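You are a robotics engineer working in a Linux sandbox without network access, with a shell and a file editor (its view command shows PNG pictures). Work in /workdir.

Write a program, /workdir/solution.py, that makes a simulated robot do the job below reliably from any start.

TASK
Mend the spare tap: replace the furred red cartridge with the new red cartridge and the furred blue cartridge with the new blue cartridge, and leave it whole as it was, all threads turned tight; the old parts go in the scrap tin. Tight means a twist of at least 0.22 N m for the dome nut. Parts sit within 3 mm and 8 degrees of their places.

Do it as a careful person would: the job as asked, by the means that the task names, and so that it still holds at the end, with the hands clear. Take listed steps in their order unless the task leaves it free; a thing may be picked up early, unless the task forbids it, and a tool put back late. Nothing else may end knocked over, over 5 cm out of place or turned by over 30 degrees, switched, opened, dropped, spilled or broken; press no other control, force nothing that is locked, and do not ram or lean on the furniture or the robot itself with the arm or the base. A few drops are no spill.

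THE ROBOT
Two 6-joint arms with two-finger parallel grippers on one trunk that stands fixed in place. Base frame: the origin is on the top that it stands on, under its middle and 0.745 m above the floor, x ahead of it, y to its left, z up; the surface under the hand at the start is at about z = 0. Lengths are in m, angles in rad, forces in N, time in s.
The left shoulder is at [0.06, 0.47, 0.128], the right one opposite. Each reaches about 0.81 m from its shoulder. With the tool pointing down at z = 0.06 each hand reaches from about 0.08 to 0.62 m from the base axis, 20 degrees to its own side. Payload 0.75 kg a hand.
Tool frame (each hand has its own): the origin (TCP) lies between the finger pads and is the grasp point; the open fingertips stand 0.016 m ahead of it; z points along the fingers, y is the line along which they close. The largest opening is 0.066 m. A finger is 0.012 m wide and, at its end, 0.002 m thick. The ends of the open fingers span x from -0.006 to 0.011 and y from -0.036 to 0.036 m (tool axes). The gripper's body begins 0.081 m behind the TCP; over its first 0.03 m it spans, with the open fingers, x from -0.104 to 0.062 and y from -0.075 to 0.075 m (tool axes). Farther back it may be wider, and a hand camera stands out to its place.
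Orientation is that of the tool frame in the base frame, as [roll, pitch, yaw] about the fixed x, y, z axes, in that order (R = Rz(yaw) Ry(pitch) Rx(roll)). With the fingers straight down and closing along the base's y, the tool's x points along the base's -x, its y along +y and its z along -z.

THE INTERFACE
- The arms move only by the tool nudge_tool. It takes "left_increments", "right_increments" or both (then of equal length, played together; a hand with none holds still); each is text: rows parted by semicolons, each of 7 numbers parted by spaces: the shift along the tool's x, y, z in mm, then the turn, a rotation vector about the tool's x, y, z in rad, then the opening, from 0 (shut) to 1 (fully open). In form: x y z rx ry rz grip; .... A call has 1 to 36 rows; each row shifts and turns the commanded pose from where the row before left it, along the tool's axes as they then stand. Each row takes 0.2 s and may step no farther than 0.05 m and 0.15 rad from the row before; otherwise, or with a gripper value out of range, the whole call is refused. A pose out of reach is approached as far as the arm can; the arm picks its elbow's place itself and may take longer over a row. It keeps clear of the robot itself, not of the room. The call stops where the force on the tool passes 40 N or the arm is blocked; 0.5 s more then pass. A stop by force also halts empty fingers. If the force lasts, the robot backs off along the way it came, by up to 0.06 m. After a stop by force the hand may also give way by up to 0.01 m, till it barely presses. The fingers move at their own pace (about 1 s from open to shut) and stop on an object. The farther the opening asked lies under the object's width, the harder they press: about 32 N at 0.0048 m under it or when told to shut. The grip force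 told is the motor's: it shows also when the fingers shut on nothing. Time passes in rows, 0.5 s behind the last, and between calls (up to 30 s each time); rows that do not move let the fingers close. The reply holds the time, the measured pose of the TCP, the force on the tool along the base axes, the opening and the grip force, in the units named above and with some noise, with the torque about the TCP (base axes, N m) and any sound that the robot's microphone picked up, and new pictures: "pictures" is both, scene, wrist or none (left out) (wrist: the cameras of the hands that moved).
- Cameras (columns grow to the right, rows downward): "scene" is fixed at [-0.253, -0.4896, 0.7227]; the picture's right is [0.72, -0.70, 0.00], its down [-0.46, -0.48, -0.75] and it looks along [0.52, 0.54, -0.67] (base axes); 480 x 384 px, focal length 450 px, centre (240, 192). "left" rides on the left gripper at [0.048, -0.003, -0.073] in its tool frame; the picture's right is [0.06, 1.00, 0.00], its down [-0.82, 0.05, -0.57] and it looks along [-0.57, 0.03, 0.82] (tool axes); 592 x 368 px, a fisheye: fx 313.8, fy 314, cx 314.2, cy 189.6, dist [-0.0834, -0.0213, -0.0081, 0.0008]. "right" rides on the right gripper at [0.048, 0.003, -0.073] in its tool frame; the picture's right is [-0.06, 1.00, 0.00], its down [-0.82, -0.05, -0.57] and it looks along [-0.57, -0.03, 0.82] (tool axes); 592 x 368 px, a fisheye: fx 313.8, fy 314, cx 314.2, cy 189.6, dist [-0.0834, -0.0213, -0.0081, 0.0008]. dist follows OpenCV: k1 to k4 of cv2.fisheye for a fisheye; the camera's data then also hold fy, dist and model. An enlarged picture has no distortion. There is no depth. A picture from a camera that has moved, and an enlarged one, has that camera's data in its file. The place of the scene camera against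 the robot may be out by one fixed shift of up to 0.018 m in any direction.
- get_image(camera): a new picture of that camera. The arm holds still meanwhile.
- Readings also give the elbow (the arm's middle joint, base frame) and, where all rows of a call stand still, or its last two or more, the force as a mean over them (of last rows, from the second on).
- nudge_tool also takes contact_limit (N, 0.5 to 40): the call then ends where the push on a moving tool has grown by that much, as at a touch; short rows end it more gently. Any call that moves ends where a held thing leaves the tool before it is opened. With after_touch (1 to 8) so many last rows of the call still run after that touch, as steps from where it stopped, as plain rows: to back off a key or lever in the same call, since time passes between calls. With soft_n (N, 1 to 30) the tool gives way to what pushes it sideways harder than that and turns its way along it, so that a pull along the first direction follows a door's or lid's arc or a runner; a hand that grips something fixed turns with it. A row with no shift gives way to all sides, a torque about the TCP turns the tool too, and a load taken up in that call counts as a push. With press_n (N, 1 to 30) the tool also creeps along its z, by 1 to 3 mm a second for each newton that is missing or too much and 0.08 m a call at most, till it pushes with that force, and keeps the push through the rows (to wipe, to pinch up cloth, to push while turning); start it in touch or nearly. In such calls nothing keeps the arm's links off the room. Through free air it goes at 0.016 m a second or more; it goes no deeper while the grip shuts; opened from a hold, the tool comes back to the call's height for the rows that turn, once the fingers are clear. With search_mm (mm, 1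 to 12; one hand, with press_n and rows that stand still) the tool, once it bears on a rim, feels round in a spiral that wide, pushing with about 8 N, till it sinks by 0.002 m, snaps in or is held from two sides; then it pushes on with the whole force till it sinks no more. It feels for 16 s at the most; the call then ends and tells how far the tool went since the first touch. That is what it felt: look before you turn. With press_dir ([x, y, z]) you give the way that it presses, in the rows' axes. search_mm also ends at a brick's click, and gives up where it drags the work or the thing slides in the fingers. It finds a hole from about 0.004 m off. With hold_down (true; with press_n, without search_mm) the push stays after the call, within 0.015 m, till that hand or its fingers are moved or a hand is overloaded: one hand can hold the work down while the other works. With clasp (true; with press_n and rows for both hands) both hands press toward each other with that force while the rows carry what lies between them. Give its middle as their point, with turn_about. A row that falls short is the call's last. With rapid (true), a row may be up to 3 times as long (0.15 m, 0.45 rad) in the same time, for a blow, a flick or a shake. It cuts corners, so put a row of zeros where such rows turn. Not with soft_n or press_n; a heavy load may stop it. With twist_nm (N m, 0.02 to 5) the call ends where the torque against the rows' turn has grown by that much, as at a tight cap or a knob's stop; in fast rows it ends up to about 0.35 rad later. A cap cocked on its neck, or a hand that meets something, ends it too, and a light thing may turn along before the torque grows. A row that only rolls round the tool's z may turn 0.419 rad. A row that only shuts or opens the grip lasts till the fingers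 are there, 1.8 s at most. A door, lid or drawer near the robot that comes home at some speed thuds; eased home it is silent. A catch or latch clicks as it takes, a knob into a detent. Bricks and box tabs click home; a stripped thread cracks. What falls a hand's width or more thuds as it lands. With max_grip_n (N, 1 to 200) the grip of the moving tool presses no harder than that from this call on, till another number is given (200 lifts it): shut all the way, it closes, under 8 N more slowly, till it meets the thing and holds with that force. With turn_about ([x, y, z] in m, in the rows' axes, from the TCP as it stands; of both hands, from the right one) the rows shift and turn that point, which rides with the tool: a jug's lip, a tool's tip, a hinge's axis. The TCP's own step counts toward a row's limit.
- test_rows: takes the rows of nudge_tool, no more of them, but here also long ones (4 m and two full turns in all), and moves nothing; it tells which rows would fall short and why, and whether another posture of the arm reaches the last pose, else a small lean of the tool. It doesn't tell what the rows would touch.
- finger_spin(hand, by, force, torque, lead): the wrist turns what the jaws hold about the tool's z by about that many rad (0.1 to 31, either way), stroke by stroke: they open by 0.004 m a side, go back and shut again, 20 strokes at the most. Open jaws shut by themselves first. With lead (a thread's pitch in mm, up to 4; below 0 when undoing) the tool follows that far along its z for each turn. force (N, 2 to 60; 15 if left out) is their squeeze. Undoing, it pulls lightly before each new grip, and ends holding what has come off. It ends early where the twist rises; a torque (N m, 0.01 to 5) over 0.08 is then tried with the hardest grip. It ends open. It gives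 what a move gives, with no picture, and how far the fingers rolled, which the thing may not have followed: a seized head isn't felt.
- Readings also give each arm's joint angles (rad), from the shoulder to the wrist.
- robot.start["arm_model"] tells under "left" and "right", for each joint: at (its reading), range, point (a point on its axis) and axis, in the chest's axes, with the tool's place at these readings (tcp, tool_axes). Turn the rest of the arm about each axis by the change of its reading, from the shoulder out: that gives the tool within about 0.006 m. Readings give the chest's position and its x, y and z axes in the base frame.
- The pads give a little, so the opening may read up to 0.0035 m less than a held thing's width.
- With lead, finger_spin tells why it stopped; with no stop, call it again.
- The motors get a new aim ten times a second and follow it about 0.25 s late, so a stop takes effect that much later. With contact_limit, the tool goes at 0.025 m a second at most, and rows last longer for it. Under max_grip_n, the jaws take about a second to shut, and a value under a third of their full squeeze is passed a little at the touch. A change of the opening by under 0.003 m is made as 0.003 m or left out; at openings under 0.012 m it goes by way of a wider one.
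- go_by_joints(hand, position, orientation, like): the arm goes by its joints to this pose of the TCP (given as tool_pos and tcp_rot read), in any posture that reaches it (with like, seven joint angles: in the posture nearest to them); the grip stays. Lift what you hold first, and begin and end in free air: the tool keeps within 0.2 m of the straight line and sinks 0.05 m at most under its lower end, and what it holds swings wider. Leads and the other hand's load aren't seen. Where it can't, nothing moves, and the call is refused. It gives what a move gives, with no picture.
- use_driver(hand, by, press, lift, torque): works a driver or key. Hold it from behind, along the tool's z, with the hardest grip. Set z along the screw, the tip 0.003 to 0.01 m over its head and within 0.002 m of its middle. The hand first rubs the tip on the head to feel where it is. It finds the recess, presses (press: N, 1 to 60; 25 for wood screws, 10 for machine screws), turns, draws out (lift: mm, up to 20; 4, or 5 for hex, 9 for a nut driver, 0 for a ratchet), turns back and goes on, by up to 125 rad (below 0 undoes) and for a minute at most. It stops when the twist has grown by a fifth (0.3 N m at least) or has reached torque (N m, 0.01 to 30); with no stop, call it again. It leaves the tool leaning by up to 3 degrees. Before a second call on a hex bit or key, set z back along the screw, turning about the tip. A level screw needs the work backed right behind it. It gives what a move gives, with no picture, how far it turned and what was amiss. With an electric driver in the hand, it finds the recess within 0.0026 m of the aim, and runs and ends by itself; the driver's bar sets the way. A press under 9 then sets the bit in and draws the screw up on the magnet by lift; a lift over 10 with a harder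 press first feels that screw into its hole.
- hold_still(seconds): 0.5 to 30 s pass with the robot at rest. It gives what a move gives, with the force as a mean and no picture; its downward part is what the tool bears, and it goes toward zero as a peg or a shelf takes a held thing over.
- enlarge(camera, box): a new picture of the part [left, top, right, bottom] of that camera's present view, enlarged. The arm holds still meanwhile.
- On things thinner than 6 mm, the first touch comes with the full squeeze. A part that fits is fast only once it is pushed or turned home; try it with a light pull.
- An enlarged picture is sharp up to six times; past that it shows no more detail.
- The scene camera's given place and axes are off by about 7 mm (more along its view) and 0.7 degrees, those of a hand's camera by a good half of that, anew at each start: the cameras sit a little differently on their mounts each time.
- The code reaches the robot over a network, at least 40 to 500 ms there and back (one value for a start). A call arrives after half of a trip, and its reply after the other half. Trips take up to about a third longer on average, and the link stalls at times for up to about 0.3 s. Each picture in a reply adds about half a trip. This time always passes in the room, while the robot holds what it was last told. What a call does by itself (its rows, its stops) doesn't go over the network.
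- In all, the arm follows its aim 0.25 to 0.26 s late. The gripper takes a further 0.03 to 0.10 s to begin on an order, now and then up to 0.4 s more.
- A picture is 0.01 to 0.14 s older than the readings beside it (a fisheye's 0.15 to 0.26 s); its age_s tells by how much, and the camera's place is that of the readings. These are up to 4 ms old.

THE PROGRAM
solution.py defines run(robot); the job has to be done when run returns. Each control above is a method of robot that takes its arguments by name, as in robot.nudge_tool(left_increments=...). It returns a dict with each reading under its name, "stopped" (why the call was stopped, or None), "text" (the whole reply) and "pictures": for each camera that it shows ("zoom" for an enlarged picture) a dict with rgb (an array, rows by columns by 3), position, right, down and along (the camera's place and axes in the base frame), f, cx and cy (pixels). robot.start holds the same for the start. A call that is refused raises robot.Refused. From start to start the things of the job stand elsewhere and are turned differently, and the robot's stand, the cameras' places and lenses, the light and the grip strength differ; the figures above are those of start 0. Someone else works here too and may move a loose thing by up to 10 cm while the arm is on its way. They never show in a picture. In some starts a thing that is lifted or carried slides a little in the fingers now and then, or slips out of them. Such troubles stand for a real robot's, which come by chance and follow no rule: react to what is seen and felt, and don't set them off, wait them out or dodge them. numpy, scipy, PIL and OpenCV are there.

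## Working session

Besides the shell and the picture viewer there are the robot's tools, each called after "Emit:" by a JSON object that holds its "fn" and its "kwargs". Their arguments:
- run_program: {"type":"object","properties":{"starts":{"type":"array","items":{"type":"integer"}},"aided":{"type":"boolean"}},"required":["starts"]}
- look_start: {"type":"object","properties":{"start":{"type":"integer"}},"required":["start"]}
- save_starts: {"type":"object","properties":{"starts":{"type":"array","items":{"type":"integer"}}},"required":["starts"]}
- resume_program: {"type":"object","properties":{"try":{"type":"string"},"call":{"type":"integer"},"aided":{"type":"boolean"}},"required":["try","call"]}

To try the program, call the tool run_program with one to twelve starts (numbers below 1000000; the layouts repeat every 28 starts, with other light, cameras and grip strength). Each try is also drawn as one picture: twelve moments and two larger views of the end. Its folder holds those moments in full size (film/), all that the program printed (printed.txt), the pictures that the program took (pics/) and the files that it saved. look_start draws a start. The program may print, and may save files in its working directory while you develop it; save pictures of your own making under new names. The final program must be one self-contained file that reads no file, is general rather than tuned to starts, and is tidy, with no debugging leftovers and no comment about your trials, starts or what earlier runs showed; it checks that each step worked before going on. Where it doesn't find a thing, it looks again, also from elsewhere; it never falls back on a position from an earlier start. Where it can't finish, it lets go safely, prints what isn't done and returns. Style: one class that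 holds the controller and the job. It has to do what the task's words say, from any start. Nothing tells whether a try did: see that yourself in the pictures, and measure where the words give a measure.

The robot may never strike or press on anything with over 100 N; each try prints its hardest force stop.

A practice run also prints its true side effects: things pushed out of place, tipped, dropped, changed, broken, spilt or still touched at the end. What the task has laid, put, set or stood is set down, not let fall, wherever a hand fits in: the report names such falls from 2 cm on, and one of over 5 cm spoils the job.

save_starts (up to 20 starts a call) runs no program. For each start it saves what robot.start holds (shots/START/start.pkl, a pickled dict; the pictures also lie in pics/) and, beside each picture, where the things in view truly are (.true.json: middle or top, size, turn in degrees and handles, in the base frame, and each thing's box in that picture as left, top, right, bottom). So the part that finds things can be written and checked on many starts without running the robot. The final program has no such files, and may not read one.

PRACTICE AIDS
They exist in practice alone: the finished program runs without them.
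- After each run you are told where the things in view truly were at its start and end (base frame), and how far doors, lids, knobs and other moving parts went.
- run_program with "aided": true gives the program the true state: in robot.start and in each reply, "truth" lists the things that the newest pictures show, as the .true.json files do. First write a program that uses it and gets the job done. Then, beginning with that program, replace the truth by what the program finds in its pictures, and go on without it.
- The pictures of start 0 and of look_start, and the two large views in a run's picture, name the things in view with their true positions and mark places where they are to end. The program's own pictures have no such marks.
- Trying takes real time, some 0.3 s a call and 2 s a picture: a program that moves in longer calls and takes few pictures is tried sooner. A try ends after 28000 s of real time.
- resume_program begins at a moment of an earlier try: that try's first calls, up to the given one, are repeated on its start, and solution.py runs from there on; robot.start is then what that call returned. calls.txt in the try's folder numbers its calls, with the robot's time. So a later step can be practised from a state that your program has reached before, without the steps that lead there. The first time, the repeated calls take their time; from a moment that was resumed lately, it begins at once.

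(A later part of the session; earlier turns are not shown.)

```bash
cd /workdir && cat src/40_handling.py src/50_job.py src/90_run.py
```

```text
    # ------------------------------------------------------------------ handling loose parts

    @staticmethod
    def grips(shape, pose, leaning):
        """Tool poses in a part's frame for taking it as it stands or lies, and what speaks against each."""
        if stands(pose):
            flats = 60 if shape is NUT else 90
            if not leaning:
                ways = lattice(range(0, 360, flats), [0], [0])
            elif shape is CARTRIDGE:
                ways = lattice(range(0, 360, 15), range(-45, 46, 15), [0])
            else:
                ways = lattice(range(0, 360, flats), range(-30, 31, 15), (0, 0.004, 0.008))
            yaws, leans, rises = ways.T
            grips = np.outer(shape.grip + rises, UP), np.array([downward(*angles) for angles in zip(yaws, leans)])
            return grips, (abs(leans) + 2 * abs(wrap(yaws, flats))) / 40 + 100 * rises
        ways = lattice((0, 180), range(-35, 36, 14), (0, -15, 15), (0.005, 0.008, 0.011), (BODY_GRIP, 0.022, 0.012))
        flips, leans, banks, rises, heights = (ways if leaning else np.array([[0, -35, 0, 0.011, BODY_GRIP]])).T
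        frames = pose[1].T @ np.array([upright(heading(pose[1][:, 2]) + flip) @ turn([np.radians(bank), 0, 0])
                                       for flip, bank in zip(flips, banks)])
        grips = compose((np.outer(heights, UP), frames),
                        (np.outer(rises, UP), np.array([downward(0, lean) for lean in leans])))
        return grips, 100 * rises + abs(banks) / 30 + 30 * (BODY_GRIP - heights)

    def best_grips(self, arm, part, leaning, count=1):
        """The best grips on a loose part that the arm can take, each with its cost."""
        grips, costs = self.grips(part.shape, part.pose, leaning)
        places, axes = compose(part.pose, grips)
        costs = costs + self.awkwardness(arm, places, axes, part.shape.opening, [part.name], 0.05)
        order = [i for i in np.argsort(costs) if np.isfinite(costs[i])]
        usable = (i for i in order if self.reaches(arm, places[i], axes[i]))
        return [(costs[i], (grips[0][i], grips[1][i])) for i in islice(usable, count)]

    def free_spots(self, part, axes, taker, near):
        """Poses on or beside the board for a part tilted like `axes`, rated for the arm that is to take it next."""
        shape = part.shape
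        across = np.r_[-0.345, np.arange(-0.27, 0.271, 0.0225), 0.345]
        x, y, yaws = lattice(np.arange(-0.14, 0.09, 0.0225), across, range(0, 360, 30)).T
        turned = turn(np.radians(yaws)[:, None] * UP) @ axes
        places = np.c_[x, y, BOARD_Z * (np.abs(y) < BOARD[3]) - (shape.points @ axes[2]).min()]
        places[:, :2] -= (turned @ shape.middle)[:, :2]
        room = self.room(taker, places, turned, shape.cage, 0, [part.name, "floor"])
        free = room.min(1) > 0.018
        places, turned = places[free], turned[free]
        grips, costs = self.grips(shape, (near, axes), False)
        tools = compose((places[:, None], turned[:, None]), grips)
        costs = costs + self.awkwardness(taker, tools[0].reshape(-1, 3), tools[1].reshape(-1, 3, 3), shape.opening,
                                         [part.name], 0.025).reshape(len(places), len(costs))
        costs += (np.exp(-room[free] / 0.025).sum(1) + 1.5 * np.linalg.norm((places - near)[:, :2], axis=1)
                  + 0.3 * (np.abs(places[:, 1]) > BOARD[3]))[:, None]
        usable = np.isfinite(costs.min(1))
        return SimpleNamespace(poses=(places[usable], turned[usable]), taker=taker, costs=costs[usable],
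                               tools=(tools[0][usable], tools[1][usable]))

    def best_spot(self, arm, part, grip, spots):
        """The cost and the pose of the best spot for a part that the arm holds by a grip."""
        places, axes = raised(compose(spots.poses, grip), 0.005)
        costs = spots.costs.min(1) + self.awkwardness(arm, places, axes, part.shape.opening, [part.name], 0.025)
        for i in np.argsort(costs)[:80]:
            if (np.isfinite(costs[i]) and self.reaches(arm, places[i], axes[i])
                    and self.best_pose(spots.taker, spots.tools[0][i], spots.tools[1][i], spots.costs[i]) is not None):
                return costs[i], (spots.poses[0][i], spots.poses[1][i])
        return np.inf, None

    def shut_on(self, arm, part, width, more=0.0):
        """Shuts the fingers and checks by their gap that they hold the part as intended."""
        self.jaws(arm, 0)
        if not -0.002 < arm.gap - width < 0.0025 + more:
            raise Trouble(f"the fingers read {arm.gap * 1000:.1f} mm on the {part.name}")

    def rise(self, arm, height):
        self.move(arm, self.within_reach(arm, *raised(self.pose(arm), height)), step=0.012)

    def take(self, arm, part, grip):
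        """Picks a loose part up by a grip, after a last look from just above it."""
        shape = part.shape
        self.jaws(arm, shape.opening)
        self.travel(arm, *self.within_reach(arm, *raised(compose(part.pose, grip), 0.045)))
        evidence = [self.close_up(arm, part, part.pose)]
        seen = self.refine(evidence, shape, part.pose, (0.003, 0.003, 0), (0, 0, 0.08 * (shape is not NUT)))
        part.sure = False
        if self.agreement(evidence, shape, seen)[0] < PLAINLY_SEEN or np.linalg.norm(seen[0] - part.pose[0]) > 0.006:
            raise Trouble(f"the {part.name} is not where it was")
        tool = compose(seen, grip)
        self.move(arm, raised(tool, 0.025), raised(tool, 0.004), step=0.008)
        self.settle(arm, *tool)
        if not stands(seen):
            self.shut_on(arm, part, BODY_WIDTH, 0.003)
        else:
            askew = shape is CARTRIDGE and np.abs(grip[1][:2, 1]).min() > 0.1
            self.shut_on(arm, part, shape.width, 0.003 * askew)
        self.hold(arm, part, seen, grip)
        self.rise(arm, 0.03)

    def hold(self, arm, part, pose, grip):
        """Notes that a part which had a pose now rides in the hand, squared up by the pads."""
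        place, axes = invert(grip)
        place[[0, 2]] = compose(invert(self.pose(arm)), pose)[0][[0, 2]]
        part.pose, part.state, arm.load, arm.width = (place, axes), "held", part, arm.gap

    def let_go(self, arm, state):
        part, arm.load = arm.load, None
        part.pose, part.state = compose(self.pose(arm), part.pose), state
        self.jaws(arm, part.shape.opening)

    def put_down(self, arm, pose, state="loose"):
        """Sets the held part down in a pose, feeling for the floor before it lets go."""
        part = arm.load
        self.travel(arm, *self.within_reach(arm, *raised(compose(pose, invert(part.pose)), 0.04)))
        if part.shape is CARTRIDGE:
            self.look_in_hand(arm)
        tool = compose(pose, invert(part.pose))
        self.move(arm, raised(tool, 0.015), step=0.01)
        self.settle(arm, *raised(tool, 0.013), within=0.002)
        short = self.drive(arm, *raised(tool, -0.012), limit=4)
        if not 0.001 < short < 0.024:
            raise Trouble(f"the {part.name} did not come down on its spot")
        self.let_go(arm, state)
        part.pose = np.r_[part.pose[0][:2], pose[0][2]], tipped(part.pose[1], 0 if stands(pose) else 90)
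        part.sure = stands(pose)
        self.rise(arm, 0.045)

    def park(self, arm, taker):
        """Sets the held part on the board, where the taker can pick it up."""
        part = arm.load
        place, axes = compose(self.pose(arm), part.pose)
        for tilt, next_arm in product((0, 90) if part.shape is CARTRIDGE else [0], (taker, arm)):
            spots = self.free_spots(part, tipped(axes, tilt), next_arm, place)
            pose = self.best_spot(arm, part, invert(part.pose), spots)[1]
            if pose:
                return self.put_down(arm, pose)
        raise Trouble(f"there is no room for the {part.name}")

    def shift(self, part, taker):
        """Moves a loose part so that it stands within the taker's reach, or at least comes a step closer."""
        grips = [(arm, *option) for arm in self.arms for option in self.best_grips(arm, part, True, 100)]
        for next_arm, tilt in product(sorted(self.arms, key=lambda arm: arm is not taker), (0, 90)):
            if stands(part.pose) and (tilt or next_arm is not taker):
                continue
            spots = self.free_spots(part, tipped(part.pose[1], tilt), next_arm, part.pose[0])
            best = (np.inf,)
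            for arm, cost, grip in sorted(grips, key=lambda option: option[1]):
                if cost + spots.costs.min(initial=np.inf) < best[0]:
                    spot_cost, pose = self.best_spot(arm, part, grip, spots)
                    best = min(best, (cost + spot_cost, arm, grip, pose), key=lambda option: option[0])
            if np.isfinite(best[0]):
                _, arm, grip, pose = best
                self.take(arm, part, grip)
                self.put_down(arm, pose)
                part.sure = False
                return
        raise Trouble(f"the {part.name} cannot be picked up where it is")

    def bring(self, arm, part):
        """Gets a part to stand where the arm can take it from straight above, and returns that grip."""
        for _ in range(4):
            for holder in self.arms:
                if holder.load:
                    self.park(holder, arm)
            if not part.sure:
                self.find(part)
            grips = self.best_grips(arm, part, False) if stands(part.pose) else []
            if grips:
                return grips[0][1]
            self.shift(part, arm)
        raise Trouble(f"the {part.name} could not be brought within reach")

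    # ------------------------------------------------------------------ working on a valve

    def seat(self, arm, part):
        """A part's pose on its valve."""
        return self.valve(arm, part.shape.seat), upright(180 if part.shape is CARTRIDGE else 0)

    def stroke_start(self, arm, way):
        """The tool's axes over the valve from which the wrist can roll a whole stroke that way (1 tightens)."""
        return downward(heading(self.valve(arm) - self.in_tap_frame(arm, arm.points[0])) + way * STROKE / 2)

    def come_over(self, arm, height, axes):
        self.travel(arm, self.valve(arm, height), axes)
        self.recheck_tap(arm)

    def grip_on_valve(self, arm, part, height, axes):
        """Takes hold of a part on the valve with open fingers that are round it or above it."""
        place = self.valve(arm, height)
        self.move(arm, (np.r_[place[:2], min(self.pose(arm)[0][2], height + 0.004)], axes), step=0.008)
        self.settle(arm, place, axes)
        self.shut_on(arm, part, part.shape.width)

    def roll(self, arm, angle, **options):
        """Rolls the wrist alone by so many degrees (above 0 tightens); returns why it was stopped, or None."""
        path = arm.joints + np.outer(np.linspace(0, np.radians(angle), int(abs(angle) / 8.3) + 2)[1:], np.eye(6)[5])
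        return self.follow(arm, path, touching=True, **options)

    def take_off(self, arm, part):
        """Frees the head, the nut or the cartridge from the valve and lifts it clear."""
        shape = part.shape
        height = shape.seat + shape.grip
        axes = self.stroke_start(arm, -1) if shape is NUT else downward(0)
        self.jaws(arm, shape.opening)
        self.come_over(arm, 0.175, axes)
        self.grip_on_valve(arm, part, height, axes)
        if shape is NUT:
            self.unscrew(arm, part)
        gripped = self.pose(arm)
        clear = (BOSS_Z if shape is CARTRIDGE else SPINDLE_Z) + shape.grip + 0.008
        if self.drive(arm, self.valve(arm, clear), gripped[1], limit=45) > 0.002:
            raise Trouble(f"the {part.name} does not come off")
        self.rest()
        if arm.gap < shape.width - 0.002:
            raise Trouble(f"the fingers slid off the {part.name}")
        seat = self.seat(arm, part)
        grip = shape.grip * UP, seat[1].T @ downward(heading(-gripped[1][:, 0]))
        lift = 0 if shape is NUT else gripped[0][2] - height
        self.hold(arm, part, compose(self.pose(arm), invert(raised(grip, lift))), grip)

    def unscrew(self, arm, nut):
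        """Turns the gripped nut back, stroke by stroke, until a light pull lifts it."""
        for stroke in range(1, 8):
            self.check(arm, self.roll(arm, -STROKE))
            place, axes = self.pose(arm)
            if stroke >= 4 and self.drive(arm, self.valve(arm, place[2] + 0.008), axes, limit=6) < 0.002:
                return
            self.jaws(arm, NUT.opening)
            height = NUT.seat + NUT.grip + min(stroke * STROKE / 360, 3) * PITCH
            self.grip_on_valve(arm, nut, height, self.stroke_start(arm, -1))
        raise Trouble(f"the {nut.name} does not come loose")

    def put_on(self, arm, part):
        """Fits a part to the valve; one that an earlier attempt left there comes off first."""
        shape = part.shape
        if part.state == "fitted":
            self.take_off(arm, part)
        self.take(arm, part, self.bring(arm, part))
        seat, rim = self.seat(arm, part), BOSS_Z if shape is CARTRIDGE else SPINDLE_Z
        if shape is NUT:
            seat = seat[0], self.stroke_start(arm, 1) @ part.pose[1]
        place, axes = compose(seat, invert(part.pose))
        self.come_over(arm, place[2] + rim - shape.seat + 0.025, axes)
        if shape is not NUT:
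            self.look_in_hand(arm)
        tool = compose(seat, invert(part.pose))
        above = raised(tool, rim - shape.seat + 0.008)
        self.move(arm, raised(above, 0.002), step=0.008)
        self.settle(arm, *above, within=0.0004, point=part.pose[0])
        if shape is CARTRIDGE:
            self.lower_cartridge(arm, tool)
        elif shape is NUT:
            self.screw_on(arm, tool)
        else:
            self.press_on(arm, raised(tool, rim - shape.seat - 0.003))
        self.rise(arm, 0.175 - self.pose(arm)[0][2])

    def lower_cartridge(self, arm, tool):
        short = self.drive(arm, *raised(tool, -0.008), limit=8)
        if abs(short - 0.008) > 0.0035:
            raise Trouble(f"the {arm.load.name} stopped {(short - 0.008) * 1000:.0f} mm off its seat")
        self.let_go(arm, "fitted")

    def screw_on(self, arm, tool):
        """Lowers the nut onto its thread, runs it down and turns it tight."""
        nut, thread = arm.load, 3 * PITCH
        # A nut that catches on the cartridge's shoulder is centred by the next grips and then sinks.
        if self.drive(arm, *tool, limit=4) > thread + 0.014:
            raise Trouble(f"the {nut.name} does not go over the cartridge")
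        self.let_go(arm, "fitted")
        turned = 0.0
        while turned < 7 * 360:
            height = NUT.seat + NUT.grip + max(thread - turned / 360 * PITCH, 0)
            self.grip_on_valve(arm, nut, height, self.stroke_start(arm, 1))
            self.check(arm, self.push(arm, *self.pose(arm), -3))
            start, tight = arm.joints[5], False
            while not tight and np.degrees(arm.joints[5] - start) < STROKE - 10:
                stopped = self.roll(arm, STROKE - np.degrees(arm.joints[5] - start), twist_nm=0.2,
                                    slow=1 + (turned > 800))
                if stopped and "torque" not in stopped:
                    self.check(arm, stopped)
                tight = stopped and self.tighten(arm)
            turned += np.degrees(arm.joints[5] - start)
            self.ease(arm)
            self.jaws(arm, NUT.opening)
            if tight and turned < 2 * 360:
                raise Trouble(f"the {nut.name} jammed after {turned / 360:.1f} turns")
            if tight:
                return
        raise Trouble(f"the {nut.name} does not get tight")

    def tighten(self, arm):
        """Twists on in small steps; tells whether the torque of a tight nut was reached."""
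        for _ in range(10):
            self.check(arm, self.send(arm, [np.radians(0.6) * np.eye(6)[5]] + [np.zeros(6)] * 2))
            if arm.moment[2] > TIGHT:
                return True
        return False

    def press_on(self, arm, tool):
        """Starts the head on the spindle, lets it find its way down, and presses it home by its cap."""
        head = arm.load
        if self.drive(arm, *tool, limit=4, stride=0.002) > 0.007:
            raise Trouble(f"the {head.name} does not come down on its spindle")
        self.let_go(arm, "fitted")
        self.move(arm, (self.valve(arm, 0.18), tool[1]), step=0.01)
        self.jaws(arm, 0)
        home = self.valve(arm, CAP_Z) - tool[1] @ FINGERTIP, tool[1]
        self.snapped, short = False, 0.016
        # A head that is pushed off centre binds, so the fingers lift off and aim anew where it sticks.
        for _ in range(3):
            if short > 0.002:
                self.settle(arm, *raised(home, short + 0.008))
                short = self.drive(arm, *raised(home, 0.002), limit=20, stride=0.004)
        if short > 0.002:
            raise Trouble(f"the {head.name} does not slide down its spindle")
        for forces in (range(4, 60, 4), (12, 28), (12, 36), (12, 44)):
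            for force in forces:
                if self.snapped or self.push(arm, *self.pose(arm), -force, slow=3):
                    break
            self.ease(arm)
        if not self.snapped:
            raise Trouble(f"the {head.name} did not snap home")

    # ------------------------------------------------------------------ the job

    def remove(self, arm, part):
        """Gets a part off the valve; the head and the nut wait on the board."""
        if part.state == "fitted":
            self.take_off(arm, part)
        if not part.furred:
            self.bring(arm, part)

    def scrap(self, part):
        """Stands an old cartridge in the tin, which the left arm reaches."""
        arm = self.left
        if arm.load is not part:
            self.take(arm, part, self.bring(arm, part))
        views = []
        for yaw in (-90, 0):
            self.travel(arm, *self.within_reach(arm, self.furniture["tin"][0] + upright(yaw) @ [-0.03, 0, 0.23],
                                                downward(yaw)))
            views.append(self.look(arm))
        self.find_tin(views)
        middle, axes, _, _ = self.furniture["tin"]
        x, y, yaws = lattice((-0.035, 0, 0.035), (-0.015, 0.015), range(0, 360, 45)).T
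        poses = middle + np.c_[x, y, np.full_like(x, TIN_FLOOR)] @ axes.T, turn(np.radians(yaws)[:, None] * UP)
        tools = compose(poses, invert(part.pose))
        costs = self.awkwardness(arm, *tools, part.shape.opening, ["tin"], 0.05)
        costs += np.exp(-self.room(arm, *poses, part.shape.cage, 0, ["tin", "floor"]) / 0.02).sum(1)
        best = self.best_pose(arm, *tools, costs)
        if best is None:
            raise Trouble("the scrap tin is out of reach")
        self.put_down(arm, (poses[0][best], poses[1][best]), "scrapped")

    def recover(self):
        """After a failed step: notes a part that has left the fingers, and takes the hands up."""
        self.rest()
        for arm in self.arms:
            if arm.aside:
                continue
            if arm.load and arm.gap < arm.width - 0.004:
                arm.load.state, arm.load.sure, arm.load = "lost", False, None
            self.ease(arm)
            if not arm.load:
                self.jaws(arm, max(min(arm.gap + 0.03, NUT.opening), arm.gap + 0.012))
            height = 0.2 - self.pose(arm)[0][2]
            if height > 0:
                self.rise(arm, height)

    def persist(self, step, *things):
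        """Does a step, and begins it again from how things then are whenever it fails."""
        for self.attempt in range(ATTEMPTS):
            try:
                if self.attempt:
                    self.recover()
                return step(*things)
            except Trouble:
                if self.attempt == ATTEMPTS - 1:
                    raise

    def add_part(self, name, shape, colour, state, furred=False):
        self.parts.append(SimpleNamespace(name=name, shape=shape, colour=colour, state=state, furred=furred,
                                          pose=None, sure=False))
        return self.parts[-1]

    def take_stock(self):
        """Finds what stands about the tap in the views that the arms were calibrated on."""
        views = self.left.views + self.right.views
        self.find_leaflet(views)
        self.find_tin(views)
        for part in self.parts:
            poses = self.candidates(part, views) if part.state == "lost" else []
            if poses:
                part.pose, part.state = poses[0], "loose"

    def mend(self):
        steps = [("finding the tap", self.find_tap),
                 *[(f"calibrating the {arm.name} arm", self.calibrate, arm) for arm in self.arms],
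                 ("finding the things", self.take_stock)]
        for arm, water in ((self.left, "hot"), (self.right, "cold")):
            head = self.add_part(f"{water} tap head", HEAD, arm.colour, "fitted")
            nut = self.add_part(f"{water} dome nut", NUT, arm.colour, "fitted")
            old = self.add_part(f"furred {arm.colour} cartridge", CARTRIDGE, arm.colour, "fitted", furred=True)
            new = self.add_part(f"new {arm.colour} cartridge", CARTRIDGE, arm.colour, "lost")
            steps += [(f"fetching the {new.name}", self.bring, arm, new),
                      *[(f"taking off the {part.name}", self.remove, arm, part) for part in (head, nut, old)],
                      (f"scrapping the {old.name}", self.scrap, old),
                      *[(f"fitting the {part.name}", self.put_on, arm, part) for part in (new, nut, head)]]
        self.work_through(steps)

    def work_through(self, steps):
        for number, (_, step, *things) in enumerate(steps):
            try:
                self.persist(step, *things)
            except Trouble as trouble:
                print(f"Stopped because {trouble}. Not done:", ", ".join(step[0] for step in steps[number:]) + ".")
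                break
        self.withdraw()

    def withdraw(self):
        """Sets down whatever is still held and takes both hands out of the way."""
        for arm in self.arms:
            try:
                self.recover()
                if arm.load:
                    self.park(arm, arm)
                self.step_aside(arm)
            except Trouble as trouble:
                print(f"The {arm.name} hand could not be cleared away: {trouble}.")


def run(robot):
    TapMender(robot).mend()
```

```bash
cd /workdir && cat src/15_plan.py src/30_parts.py
```

```text
    # ------------------------------------------------------------------ keeping clear

    def fixtures(self, arm, skip=()):
        """The tap, the furniture that is not named in `skip`, and what the robot stands on."""
        things = TAP + [box for name, box in self.furniture.items() if name not in skip]
        post = self.in_tap_frame(arm, np.zeros(3))
        things += [block(post, (0, 0, 1), 0.045), block(post, (0.06, 0.06, 0.04))]
        for foot in (self.in_tap_frame(arm, each.points[0] * [1, 1, 0]) for each in self.arms):
            things += [block(foot, (0.03, 0.03, 0.12), 0.05), block(foot, (0.07, 0.07, 0), 0.03)]
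        return things

    def obstacles(self, arm, skip=()):
        """Everything that a hand has to keep clear of, but for the things named in `skip`."""
        return self.fixtures(arm, skip) + ([] if "floor" in skip else [WORK_BOARD, TABLE]) + [
            block(part.pose[0] + part.pose[1] @ part.shape.middle, part.shape.half, 0.002, part.pose[1])
            for part in self.parts if part.state in ("loose", "scrapped") and part.name not in skip]

    def room(self, arm, places, axes, points, spare=0.0, skip=()):
        """For each pose and each obstacle, how near the obstacle comes to points that ride on the pose."""
        points = places[:, None] + points @ axes.transpose(0, 2, 1)
        nearest = []
        for middle, frame, half, rounding in self.obstacles(arm, skip):
            outside = np.abs((points - middle) @ frame) - half
            distance = np.linalg.norm(np.maximum(outside, 0), axis=-1) + np.minimum(outside.max(-1), 0)
            nearest.append((distance + spare).min(1) - rounding)
        return np.array(nearest).T

    def awkwardness(self, arm, places, axes, gap, skip=(), lift=0.0):
        """What speaks against each tool pose, and the way up from it; infinite where it will not do."""
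        stretch = self.stretch(arm, places + min(lift, 0.025) * UP, axes)
        costs, near = np.full(len(places), np.inf), np.flatnonzero((stretch < 0.985) & (axes[:, 2, 2] < -0.47))
        if len(near):
            room = np.min([self.room(arm, places[near] + rise * UP, axes[near], *hand_outline(gap), skip)
                           for rise in np.arange(0, lift + 0.001, 0.025)], 0)
            costs[near] = np.where(room.min(1) > 0.008, np.exp(-room / 0.012).sum(1), np.inf)
        return costs + 10 * np.maximum(stretch - 0.95, 0)

    def reaches(self, arm, place, axes):
        """Whether the arm can come down to a pose and has room left there for corrections."""
        joints = self.solve(arm, place, axes)
        if joints is None or self.leeway(arm, joints) < 0.22:
            return False
        above, leaned = self.within_reach(arm, np.r_[place[:2], 0.2], axes)
        return self.room(arm, above[None], leaned[None], *hand_outline(FULL_GAP)).min() > 0.012

    def best_pose(self, arm, places, axes, costs):
        """The index of the cheapest pose that the joints' ranges allow, or None."""
        for i in np.argsort(costs)[:60]:
            if np.isfinite(costs[i]) and self.reaches(arm, places[i], axes[i]):
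                return i
        return None

    def travel(self, arm, place, axes):
        """Goes up, across and down to a pose, as low as the things in between allow."""
        for other in self.arms:
            if other is not arm and not other.aside:
                self.step_aside(other)
        self.cross(arm, place, axes)

    def step_aside(self, arm):
        """Takes the hand up and out of the other hand's way."""
        self.cross(arm, np.array([-0.03, 0.34 * arm.side, 0.24]), downward(0))
        arm.aside = True

    def cross(self, arm, place, axes):
        start, start_axes = self.pose(arm)
        points, spare = hand_outline(arm.gap)
        if arm.load:
            cage = arm.load.shape.cage @ arm.load.pose[1].T + arm.load.pose[0]
            points, spare = np.vstack([points, cage]), np.r_[spare, np.zeros(len(cage))]
        ends, options = ((start, start_axes), (place, axes)), []
        for detour, height in product((0, 0.06, 0.12), np.arange(0.15, 0.36, 0.02)):
            tops = [self.within_reach(arm, np.r_[spot[:2], height], frame) if height > spot[2] else (spot, frame)
                    for spot, frame in ends]
            # A detour does its turning farther from the robot's post.
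            between = [self.within_reach(arm, spot + [detour, 0, 0], frame) for spot, frame in tops if detour]
            rise = self.route(arm, arm.joints, tops[:1]) if height > start[2] else [arm.joints]
            level = rise and self.route(arm, rise[-1], between + tops[1:], 0.035)
            drop = level and self.route(arm, level[-1], ends[1:])
            if drop:
                poses = [self.pose(arm, joints) for joints in rise[-1:] + level]
                room = self.room(arm, *map(np.array, zip(*poses)), points, spare).min()
                if room > 0.002:
                    options.append((room - 0.01 * height - 0.03 * detour, rise + level + drop))
                if room > 0.02:
                    break
        if not options:
            raise Trouble(f"the {arm.name} arm has no clear way to {np.round(place, 3)}")
        self.check(arm, self.follow(arm, max(options, key=lambda option: option[0])[1]))

    # ------------------------------------------------------------------ seeing things

    def signs(self, view, part=None):
        """For each look that a piece may have, how much each pixel speaks for it (up to 1) or against it."""
        white = view.arm.white
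        rgb = np.minimum(cv2.GaussianBlur(view.picture["rgb"], (0, 0), 0.7) / white, 255 / white.max())
        red, green, blue = np.moveaxis(np.log(rgb + 0.02), -1, 0)
        warm, cool, level = red - green, blue - green, rgb.max(2)
        untinted = np.minimum(ramp(np.abs(warm + cool), 0.28, 0.1), ramp(cool - warm, 0.8, 0.4))
        grey, chrome = (np.minimum(untinted, ramp(warm - cool, *span)) for span in ((0.38, 0.14), (0.42, 0.24)))
        signs = dict(metal=chrome * self.unmasked(view) if part else grey * self.unmasked(view, self.furniture),
                     lug=np.minimum(grey, 0.3),
                     brass=np.minimum(ramp(cool, -0.3, -0.6), ramp(warm, -0.15, 0.05)) / 2)
        if part and part.colour == "red":
            signs["colour"] = np.minimum(ramp(warm + cool, 0.1, 0.4), ramp(warm, 0.15, 0.4))
        elif part:
            signs["colour"] = np.minimum(ramp(cool + 0.07 * part.furred, 0.08, 0.32), ramp(cool - warm, 0.15, 0.45))
        if part and part.furred:
            fur = ramp(np.hypot(warm - 0.03, cool + 0.15), 0.22, 0.1)
            signs["colour"] = np.maximum(signs["colour"], np.minimum(fur, 0.3))
        lit = (ramp(level * (1 + np.hypot(warm, cool)), 0.28, 0.44) + 1) / 2
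        signs = {look: (sign * lit).astype(np.float32) for look, sign in signs.items()}
        signs["hole"] = ramp(level, 0.35, 0.15).astype(np.float32)
        return signs

    def unmasked(self, view, skip=()):
        """Mask of the pixels that show none of the fixtures, which are all grey."""
        height, width = view.picture["rgb"].shape[:2]
        pixels = np.stack(np.meshgrid(np.arange(1.5, width, 4), np.arange(1.5, height, 4)), -1)
        lines = sight_lines(view.picture, pixels) @ view.axes.T
        clear, table = np.ones(pixels.shape[:2], bool), view.place[2] / np.maximum(-lines[..., 2], 1e-3)
        for middle, axes, half, rounding in self.fixtures(view.arm, skip):
            ends = [(side * (half + rounding + 0.002) - (view.place - middle) @ axes) / (lines @ axes + 1e-12)
                    for side in (-1, 1)]
            clear &= np.maximum(np.minimum(*ends).max(-1), 0) > np.minimum(np.maximum(*ends).min(-1), table)
        return cv2.resize(clear.astype(np.float32), (width, height))

    def match_flat(self, views, points, wants, guesses):
        """The pose and score of a big grey thing, from points that are grey (1) or not (-1) if it is there."""
        evidence = [(view, self.signs(view)["metal"]) for view in views]

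        def score(tries):
            spots = points @ turn(tries[:, 2:] * UP).transpose(0, 2, 1) + (tries * [1, 1, 0])[:, None]
            signs = np.array([sample(sign, view.pixels(spots)) for view, sign in evidence])
            return (signs.sum(0) / (np.abs(signs).sum(0) + 0.5)) @ wants / len(wants)

        guess = guesses[score(guesses).argmax()]
        offsets, best = climb(lambda tries: score(guess + tries), np.array([0.015, 0.015, 0.12]), 14)
        x, y, yaw = guess + offsets
        return np.array([x, y, 0]), turn(yaw * UP), best

    def find_leaflet(self, views):
        lean = turn([0, LEAFLET_LEAN, 0])
        across = np.linspace(-1, 1, 9) * (LEAFLET_HALF - 0.01)
        sheet = lattice([0], across, (0.004, 0.012, 0.03, 0.06, 0.1)) @ lean.T
        beside = np.vstack([lattice((-0.003, -0.008, -0.016), across, [0]),
                            lattice([0], np.outer((-1, 1), LEAFLET_HALF + np.array([0.01, 0.04])).ravel(),
                                    (0.01, 0.03, 0.06, 0.1)) @ lean.T])
        guesses = lattice(np.arange(0.11, 0.3, 0.015), np.arange(-0.25, 0.26, 0.05), np.arange(-0.4, 0.41, 0.1))
        place, axes, _ = self.match_flat(views, np.vstack([sheet, beside]),
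                                         np.r_[np.ones(len(sheet)), -np.ones(len(beside))], guesses)
        self.furniture["leaflet"] = block(place + axes @ lean @ [0.1, 0, 0.065], (0.1, LEAFLET_HALF + 0.01, 0.265),
                                          0.0, axes @ lean)

    def find_tin(self, views):
        """Notes where the scrap tin is, from the given views or from further ones."""
        rim = np.array([point for point in lattice(*[np.linspace(-1, 1, 6)] * 2, [0]) if np.abs(point).max() == 1])
        points = np.vstack([rim * [TIN[0] + margin, TIN[1] + margin, 0] + TIN_RIM * UP
                            for margin in (-0.035, -0.015, -0.005, 0.007, 0.018)])
        guesses = lattice(np.arange(-0.2, 0.15, 0.015), np.arange(0, 0.42, 0.015), np.arange(0, 3, 0.393))
        for number in range(4):
            place, axes, score = self.match_flat(views, points, np.repeat([1, 1, 1, -1, -1], len(rim)), guesses)
            if score > 0.4:
                self.furniture["tin"] = block(place, (*TIN, TIN_RIM), 0.0, axes)
                return
            views = self.survey(number)
        raise Trouble("the scrap tin was not found")

    @staticmethod
    def tally(view, signs, shape, place, axes):
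        """The sum of the signs over the pixels where a view would show a shape, and their number."""
        pixels = view.pixels(shape.points @ axes.T + place)
        low = np.maximum(pixels.min(0).astype(int) - 1, 0)
        high = np.minimum(pixels.max(0).astype(int) + 2, view.picture["rgb"].shape[1::-1])
        if (high <= low).any():
            return 0.0, 0
        pixels = np.rint((pixels - low) * 16).astype(np.int32)
        labels = np.zeros((high - low)[::-1], np.uint8)
        for i in np.argsort(np.sign(shape.planes @ [*(view.place - place) @ axes, 1]), kind="stable"):
            cv2.fillConvexPoly(labels, cv2.convexHull(pixels[shape.spans[i]]),
                               shape.looks.index(shape.looks[i]) + 1, cv2.LINE_8, 4)
        total, count = 0.0, 0
        for look in set(shape.looks) - {"mirror"}:
            mask = (labels == shape.looks.index(look) + 1).view(np.uint8)
            size = cv2.countNonZero(mask)
            total, count = total + size * cv2.mean(signs[look][low[1]:high[1], low[0]:high[0]], mask)[0], count + size
        return total, count

    def agreement(self, evidence, shape, pose):
        """For each view, the mean sign over the shape: near 1 where the part is plainly there."""
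        tallies = np.array([self.tally(view, signs, shape, *pose) for view, signs in evidence])
        return tallies[:, 0] / np.maximum(tallies[:, 1], 1)

    def support(self, evidence, shape, pose):
        """The area, in square centimetres at the part, that speaks for a pose."""
        return np.mean([self.tally(view, signs, shape, *pose)[0]
                        * (100 * np.linalg.norm(pose[0] - view.place) / view.picture["f"]) ** 2
                        for view, signs in evidence])

    def refine(self, evidence, shape, pose, shifts, turns, rounds=16, pivot=None, frame=np.eye(3)):
        """The pose that fits best, of those about `shifts` and `turns` away along the frame's axes."""
        spread = np.r_[np.broadcast_to(shifts, 3), np.broadcast_to(turns, 3)]
        free = np.flatnonzero(spread)
        pivot = pose[0] + pose[1][:, 2] * shape.mark[1] if pivot is None else pivot
        scales = [(100 * np.linalg.norm(pivot - view.place) / view.picture["f"]) ** 2 for view, _ in evidence]

        def moved(offsets):
            change = np.zeros(6)
            change[free] = offsets
            spin = turn(frame @ change[3:])
            return pivot + frame @ change[:3] + spin @ (pose[0] - pivot), spin @ pose[1]

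        def score(tries):
            areas = [np.mean([self.tally(view, signs, shape, *tried)[0] * scale
                              for (view, signs), scale in zip(evidence, scales)]) for tried in map(moved, tries)]
            return areas - 0.012 * np.sum((tries / spread[free]) ** 2, 1)

        return moved(climb(score, spread[free], rounds)[0])

    def best_roll(self, evidence, shape, pose):
        """The pose turned about its own z to where a cartridge's lug or a head's arms show."""
        rolls = np.arange(-180, 180, 8) if shape is CARTRIDGE else np.arange(-44, 45, 4) if shape is HEAD else [0]
        return max(((pose[0], pose[1] @ upright(roll)) for roll in rolls),
                   key=lambda tried: self.support(evidence, shape, tried))

    def fit_anyhow(self, evidence, shape, mark, reach):
        """The best pose of a part that stands or lies with its mark within about `reach` of a place."""
        lying = [upright(yaw) @ turn([0, 1.45, 0]) for yaw in range(0, 360, 60)] if shape is CARTRIDGE else []
        poses = [self.refine(evidence, shape, (mark - axes[:, 2] * shape.mark[1], axes), reach,
                             0.25 * (axes[2, 2] < 1), 8) for axes in [np.eye(3)] + lying]
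        pose = max(poses, key=lambda tried: self.support(evidence, shape, tried))
        return self.polish(evidence, shape, pose)

    def polish(self, evidence, shape, pose):
        """The best pose close to a given one, with any roll."""
        turns = (0, 0, 0.1) if stands(pose) else 0.08
        pose = self.refine(evidence, shape, pose, 0.003, turns, 12)
        pose = self.refine(evidence, shape, self.best_roll(evidence, shape, pose), 0.0015, turns)
        return (pose[0], tipped(pose[1], 0)) if stands(pose) else pose

    def floor(self, place):
        """The height of what lies under a place."""
        levels = [(TAP[0], SLAB_Z), (self.furniture["tin"], TIN_FLOOR), (WORK_BOARD, BOARD_Z)]
        return next((level for (middle, axes, half, _), level in levels
                     if (np.abs((place - middle) @ axes) < half)[:2].all()), 0.0)

    def hover(self, shape, pose):
        """How far a part's lowest point is above what lies under both its ends."""
        ends = pose[0] + np.outer((0, 2 * shape.middle[2]), pose[1][:, 2])
        return pose[0][2] + (shape.points @ pose[1][2]).min() - min(map(self.floor, ends))

    def in_sight(self, arm, eyes, places, skip):
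        """Whether nothing stands between each eye and the place it looks at."""
        sights = (eyes - places)[:, :, None] * np.ones(3)
        return self.room(arm, places + 0 * eyes, sights, np.outer(np.arange(0.1, 0.9, 0.04), UP), 0, skip).min(1) > 0

    def candidates(self, part, views):
        """The poses, likeliest first, in which whole views seem to show a loose part on the table."""
        shape, cell = part.shape, 0.004
        look, height, radius = shape.mark
        x, y = np.meshgrid(np.arange(-0.32, 0.3, cell), np.arange(-0.46, 0.46, cell))
        spots = np.stack([x, y, np.full_like(x, height + 0.005)], -1)
        evidence, votes = [(view, self.signs(view, part)) for view in views], []
        for view, signs in evidence:
            shown = np.maximum(sample(signs[look], view.pixels(spots)), 0)
            near, far = (cv2.GaussianBlur(shown, (0, 0), k * radius / cell) for k in (0.5, 2))
            votes.append(np.maximum(near - 1.3 * far, 0))
        total, found = np.sum(votes, 0), []
        others = [other.pose[0] + other.pose[1][:, 2] * other.shape.mark[1] for other in self.parts
                  if other is not part and other.state in ("loose", "scrapped")]
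        for _ in range(8):
            peak = np.unravel_index(total.argmax(), total.shape)
            if total[peak] < 0.15:
                break
            total[np.hypot(x - x[peak], y - y[peak]) < 0.03] = 0
            strengths = np.array([vote[peak] for vote in votes])
            best = [evidence[i] for i in np.argsort(-strengths)[:4] if strengths[i] > 0.3 * strengths.max()]
            pose = self.fit_anyhow(best, shape, spots[peak], 0.005)
            mark = pose[0] + pose[1][:, 2] * height
            if any(np.linalg.norm(mark - other) < 0.02 for other in others):
                continue
            others.append(mark)
            agreement = self.agreement(evidence, shape, pose)
            telling = (np.abs(agreement) > 0.15) & self.in_sight(
                self.left, np.array([view.place for view in views]), mark, [part.name])
            grounded = np.exp(-(self.hover(shape, pose) / 0.018) ** 2)
            found.append((grounded * agreement[telling].sum() / (telling.sum() + 0.5), pose))
        return [pose for score, pose in sorted(found, key=lambda option: -option[0]) if score > 0.15]

    def survey(self, number):
        """Whole views of the table all round from both hands; each number gives other viewpoints."""
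        views = []
        x, y, z = ((-0.06, 0.19, 0.21), (0.05, 0.13, 0.23), (-0.1, 0.29, 0.2))[number % 3]
        for arm in sorted(self.arms, key=lambda arm: arm.aside):
            if not arm.load:
                self.jaws(arm, FULL_GAP)
            for yaw in np.array([80, -5, -90, -175]) - 15 * number:
                pose = self.within_reach(arm, [x, y * arm.side, z], downward(yaw * arm.side))
                if self.reaches(arm, *pose):
                    self.travel(arm, *pose)
                    views.append(self.look(arm))
        return views

    def close_up(self, arm, part, pose, radius=0.05):
        """An enlarged view of a part that is thought to have a pose, and its signs."""
        view = self.look(arm, pose[0] + pose[1] @ part.shape.middle, radius)
        return view, self.signs(view, part)

    def inspect(self, part):
        """Looks at a loose part closely from two sides and notes its pose; tells whether it was there."""
        shape = part.shape
        mark = part.pose[0] + part.pose[1][:, 2] * shape.mark[1]
        arm = min(self.arms, key=lambda arm: self.stretch(arm, mark, downward(0)))
        yaws, leans, distances = lattice(range(-180, 180, 15), range(0, 50, 10), (0.085, 0.13)).T
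        axes = np.array([downward(*angles) for angles in zip(yaws, leans)])
        places = mark - axes[:, :, 2] * distances[:, None]
        costs = self.awkwardness(arm, places, axes, FULL_GAP) + np.abs(leans - 15) / 50 + 10 * distances
        costs += 3 * ~self.in_sight(arm, places + axes @ arm.camera_place, mark, [part.name])
        self.jaws(arm, FULL_GAP)
        evidence = []
        for _ in range(2):
            best = self.best_pose(arm, places, axes, costs)
            if best is None:
                return False
            self.travel(arm, places[best], axes[best])
            evidence.append(self.close_up(arm, part, part.pose, 0.055))
            costs += 1 + np.cos(np.radians(yaws - yaws[best]))
        pose = self.fit_anyhow(evidence, shape, mark, 0.005)
        part.sure = self.agreement(evidence, shape, pose).min() > PLAINLY_SEEN
        part.pose = raised(pose, max(-self.hover(shape, pose), 0))
        return part.sure

    def find(self, part):
        """Makes sure where a loose part is: at its last place, or wherever further views show it."""
        if part.state == "loose" and self.inspect(part):
            return
        for number in range(3):
            part.state = "lost"
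            for pose in self.candidates(part, self.survey(number))[:2]:
                part.pose, part.state = pose, "loose"
                if self.inspect(part):
                    return
        part.state = "lost"
        raise Trouble(f"the {part.name} was not found")

    def look_in_hand(self, arm):
        """Measures how the part lies between the fingers now; a big change calls for a new plan."""
        part, shape, before = arm.load, arm.load.shape, arm.load.pose
        evidence = [self.close_up(arm, part, compose(self.pose(arm), before), 0.042)]
        evidence[0][1]["metal"] *= 0
        tool, fits = self.pose(arm), []
        swings, turns = ((0, -0.4, 0.4, -0.8, 0.8), (0.006, 0.05, 0.03)) if shape is CARTRIDGE else ([0], 0)
        for swing in swings:
            guess = compose((tool[0], tool[1] @ turn([0, swing, 0])), before)
            fits.append(self.refine(evidence, shape, guess, (0.002, 0.0003, 0.002), turns, 24, *tool))
            if self.agreement(evidence, shape, fits[-1])[0] > 0.2:
                break
        part.pose = compose(invert(tool), max(fits, key=lambda pose: self.support(evidence, shape, pose)))
        if part.pose[1][:, 2] @ before[1][:, 2] < np.cos(0.3):
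            raise Trouble(f"the {part.name} has swung round in the fingers")
```

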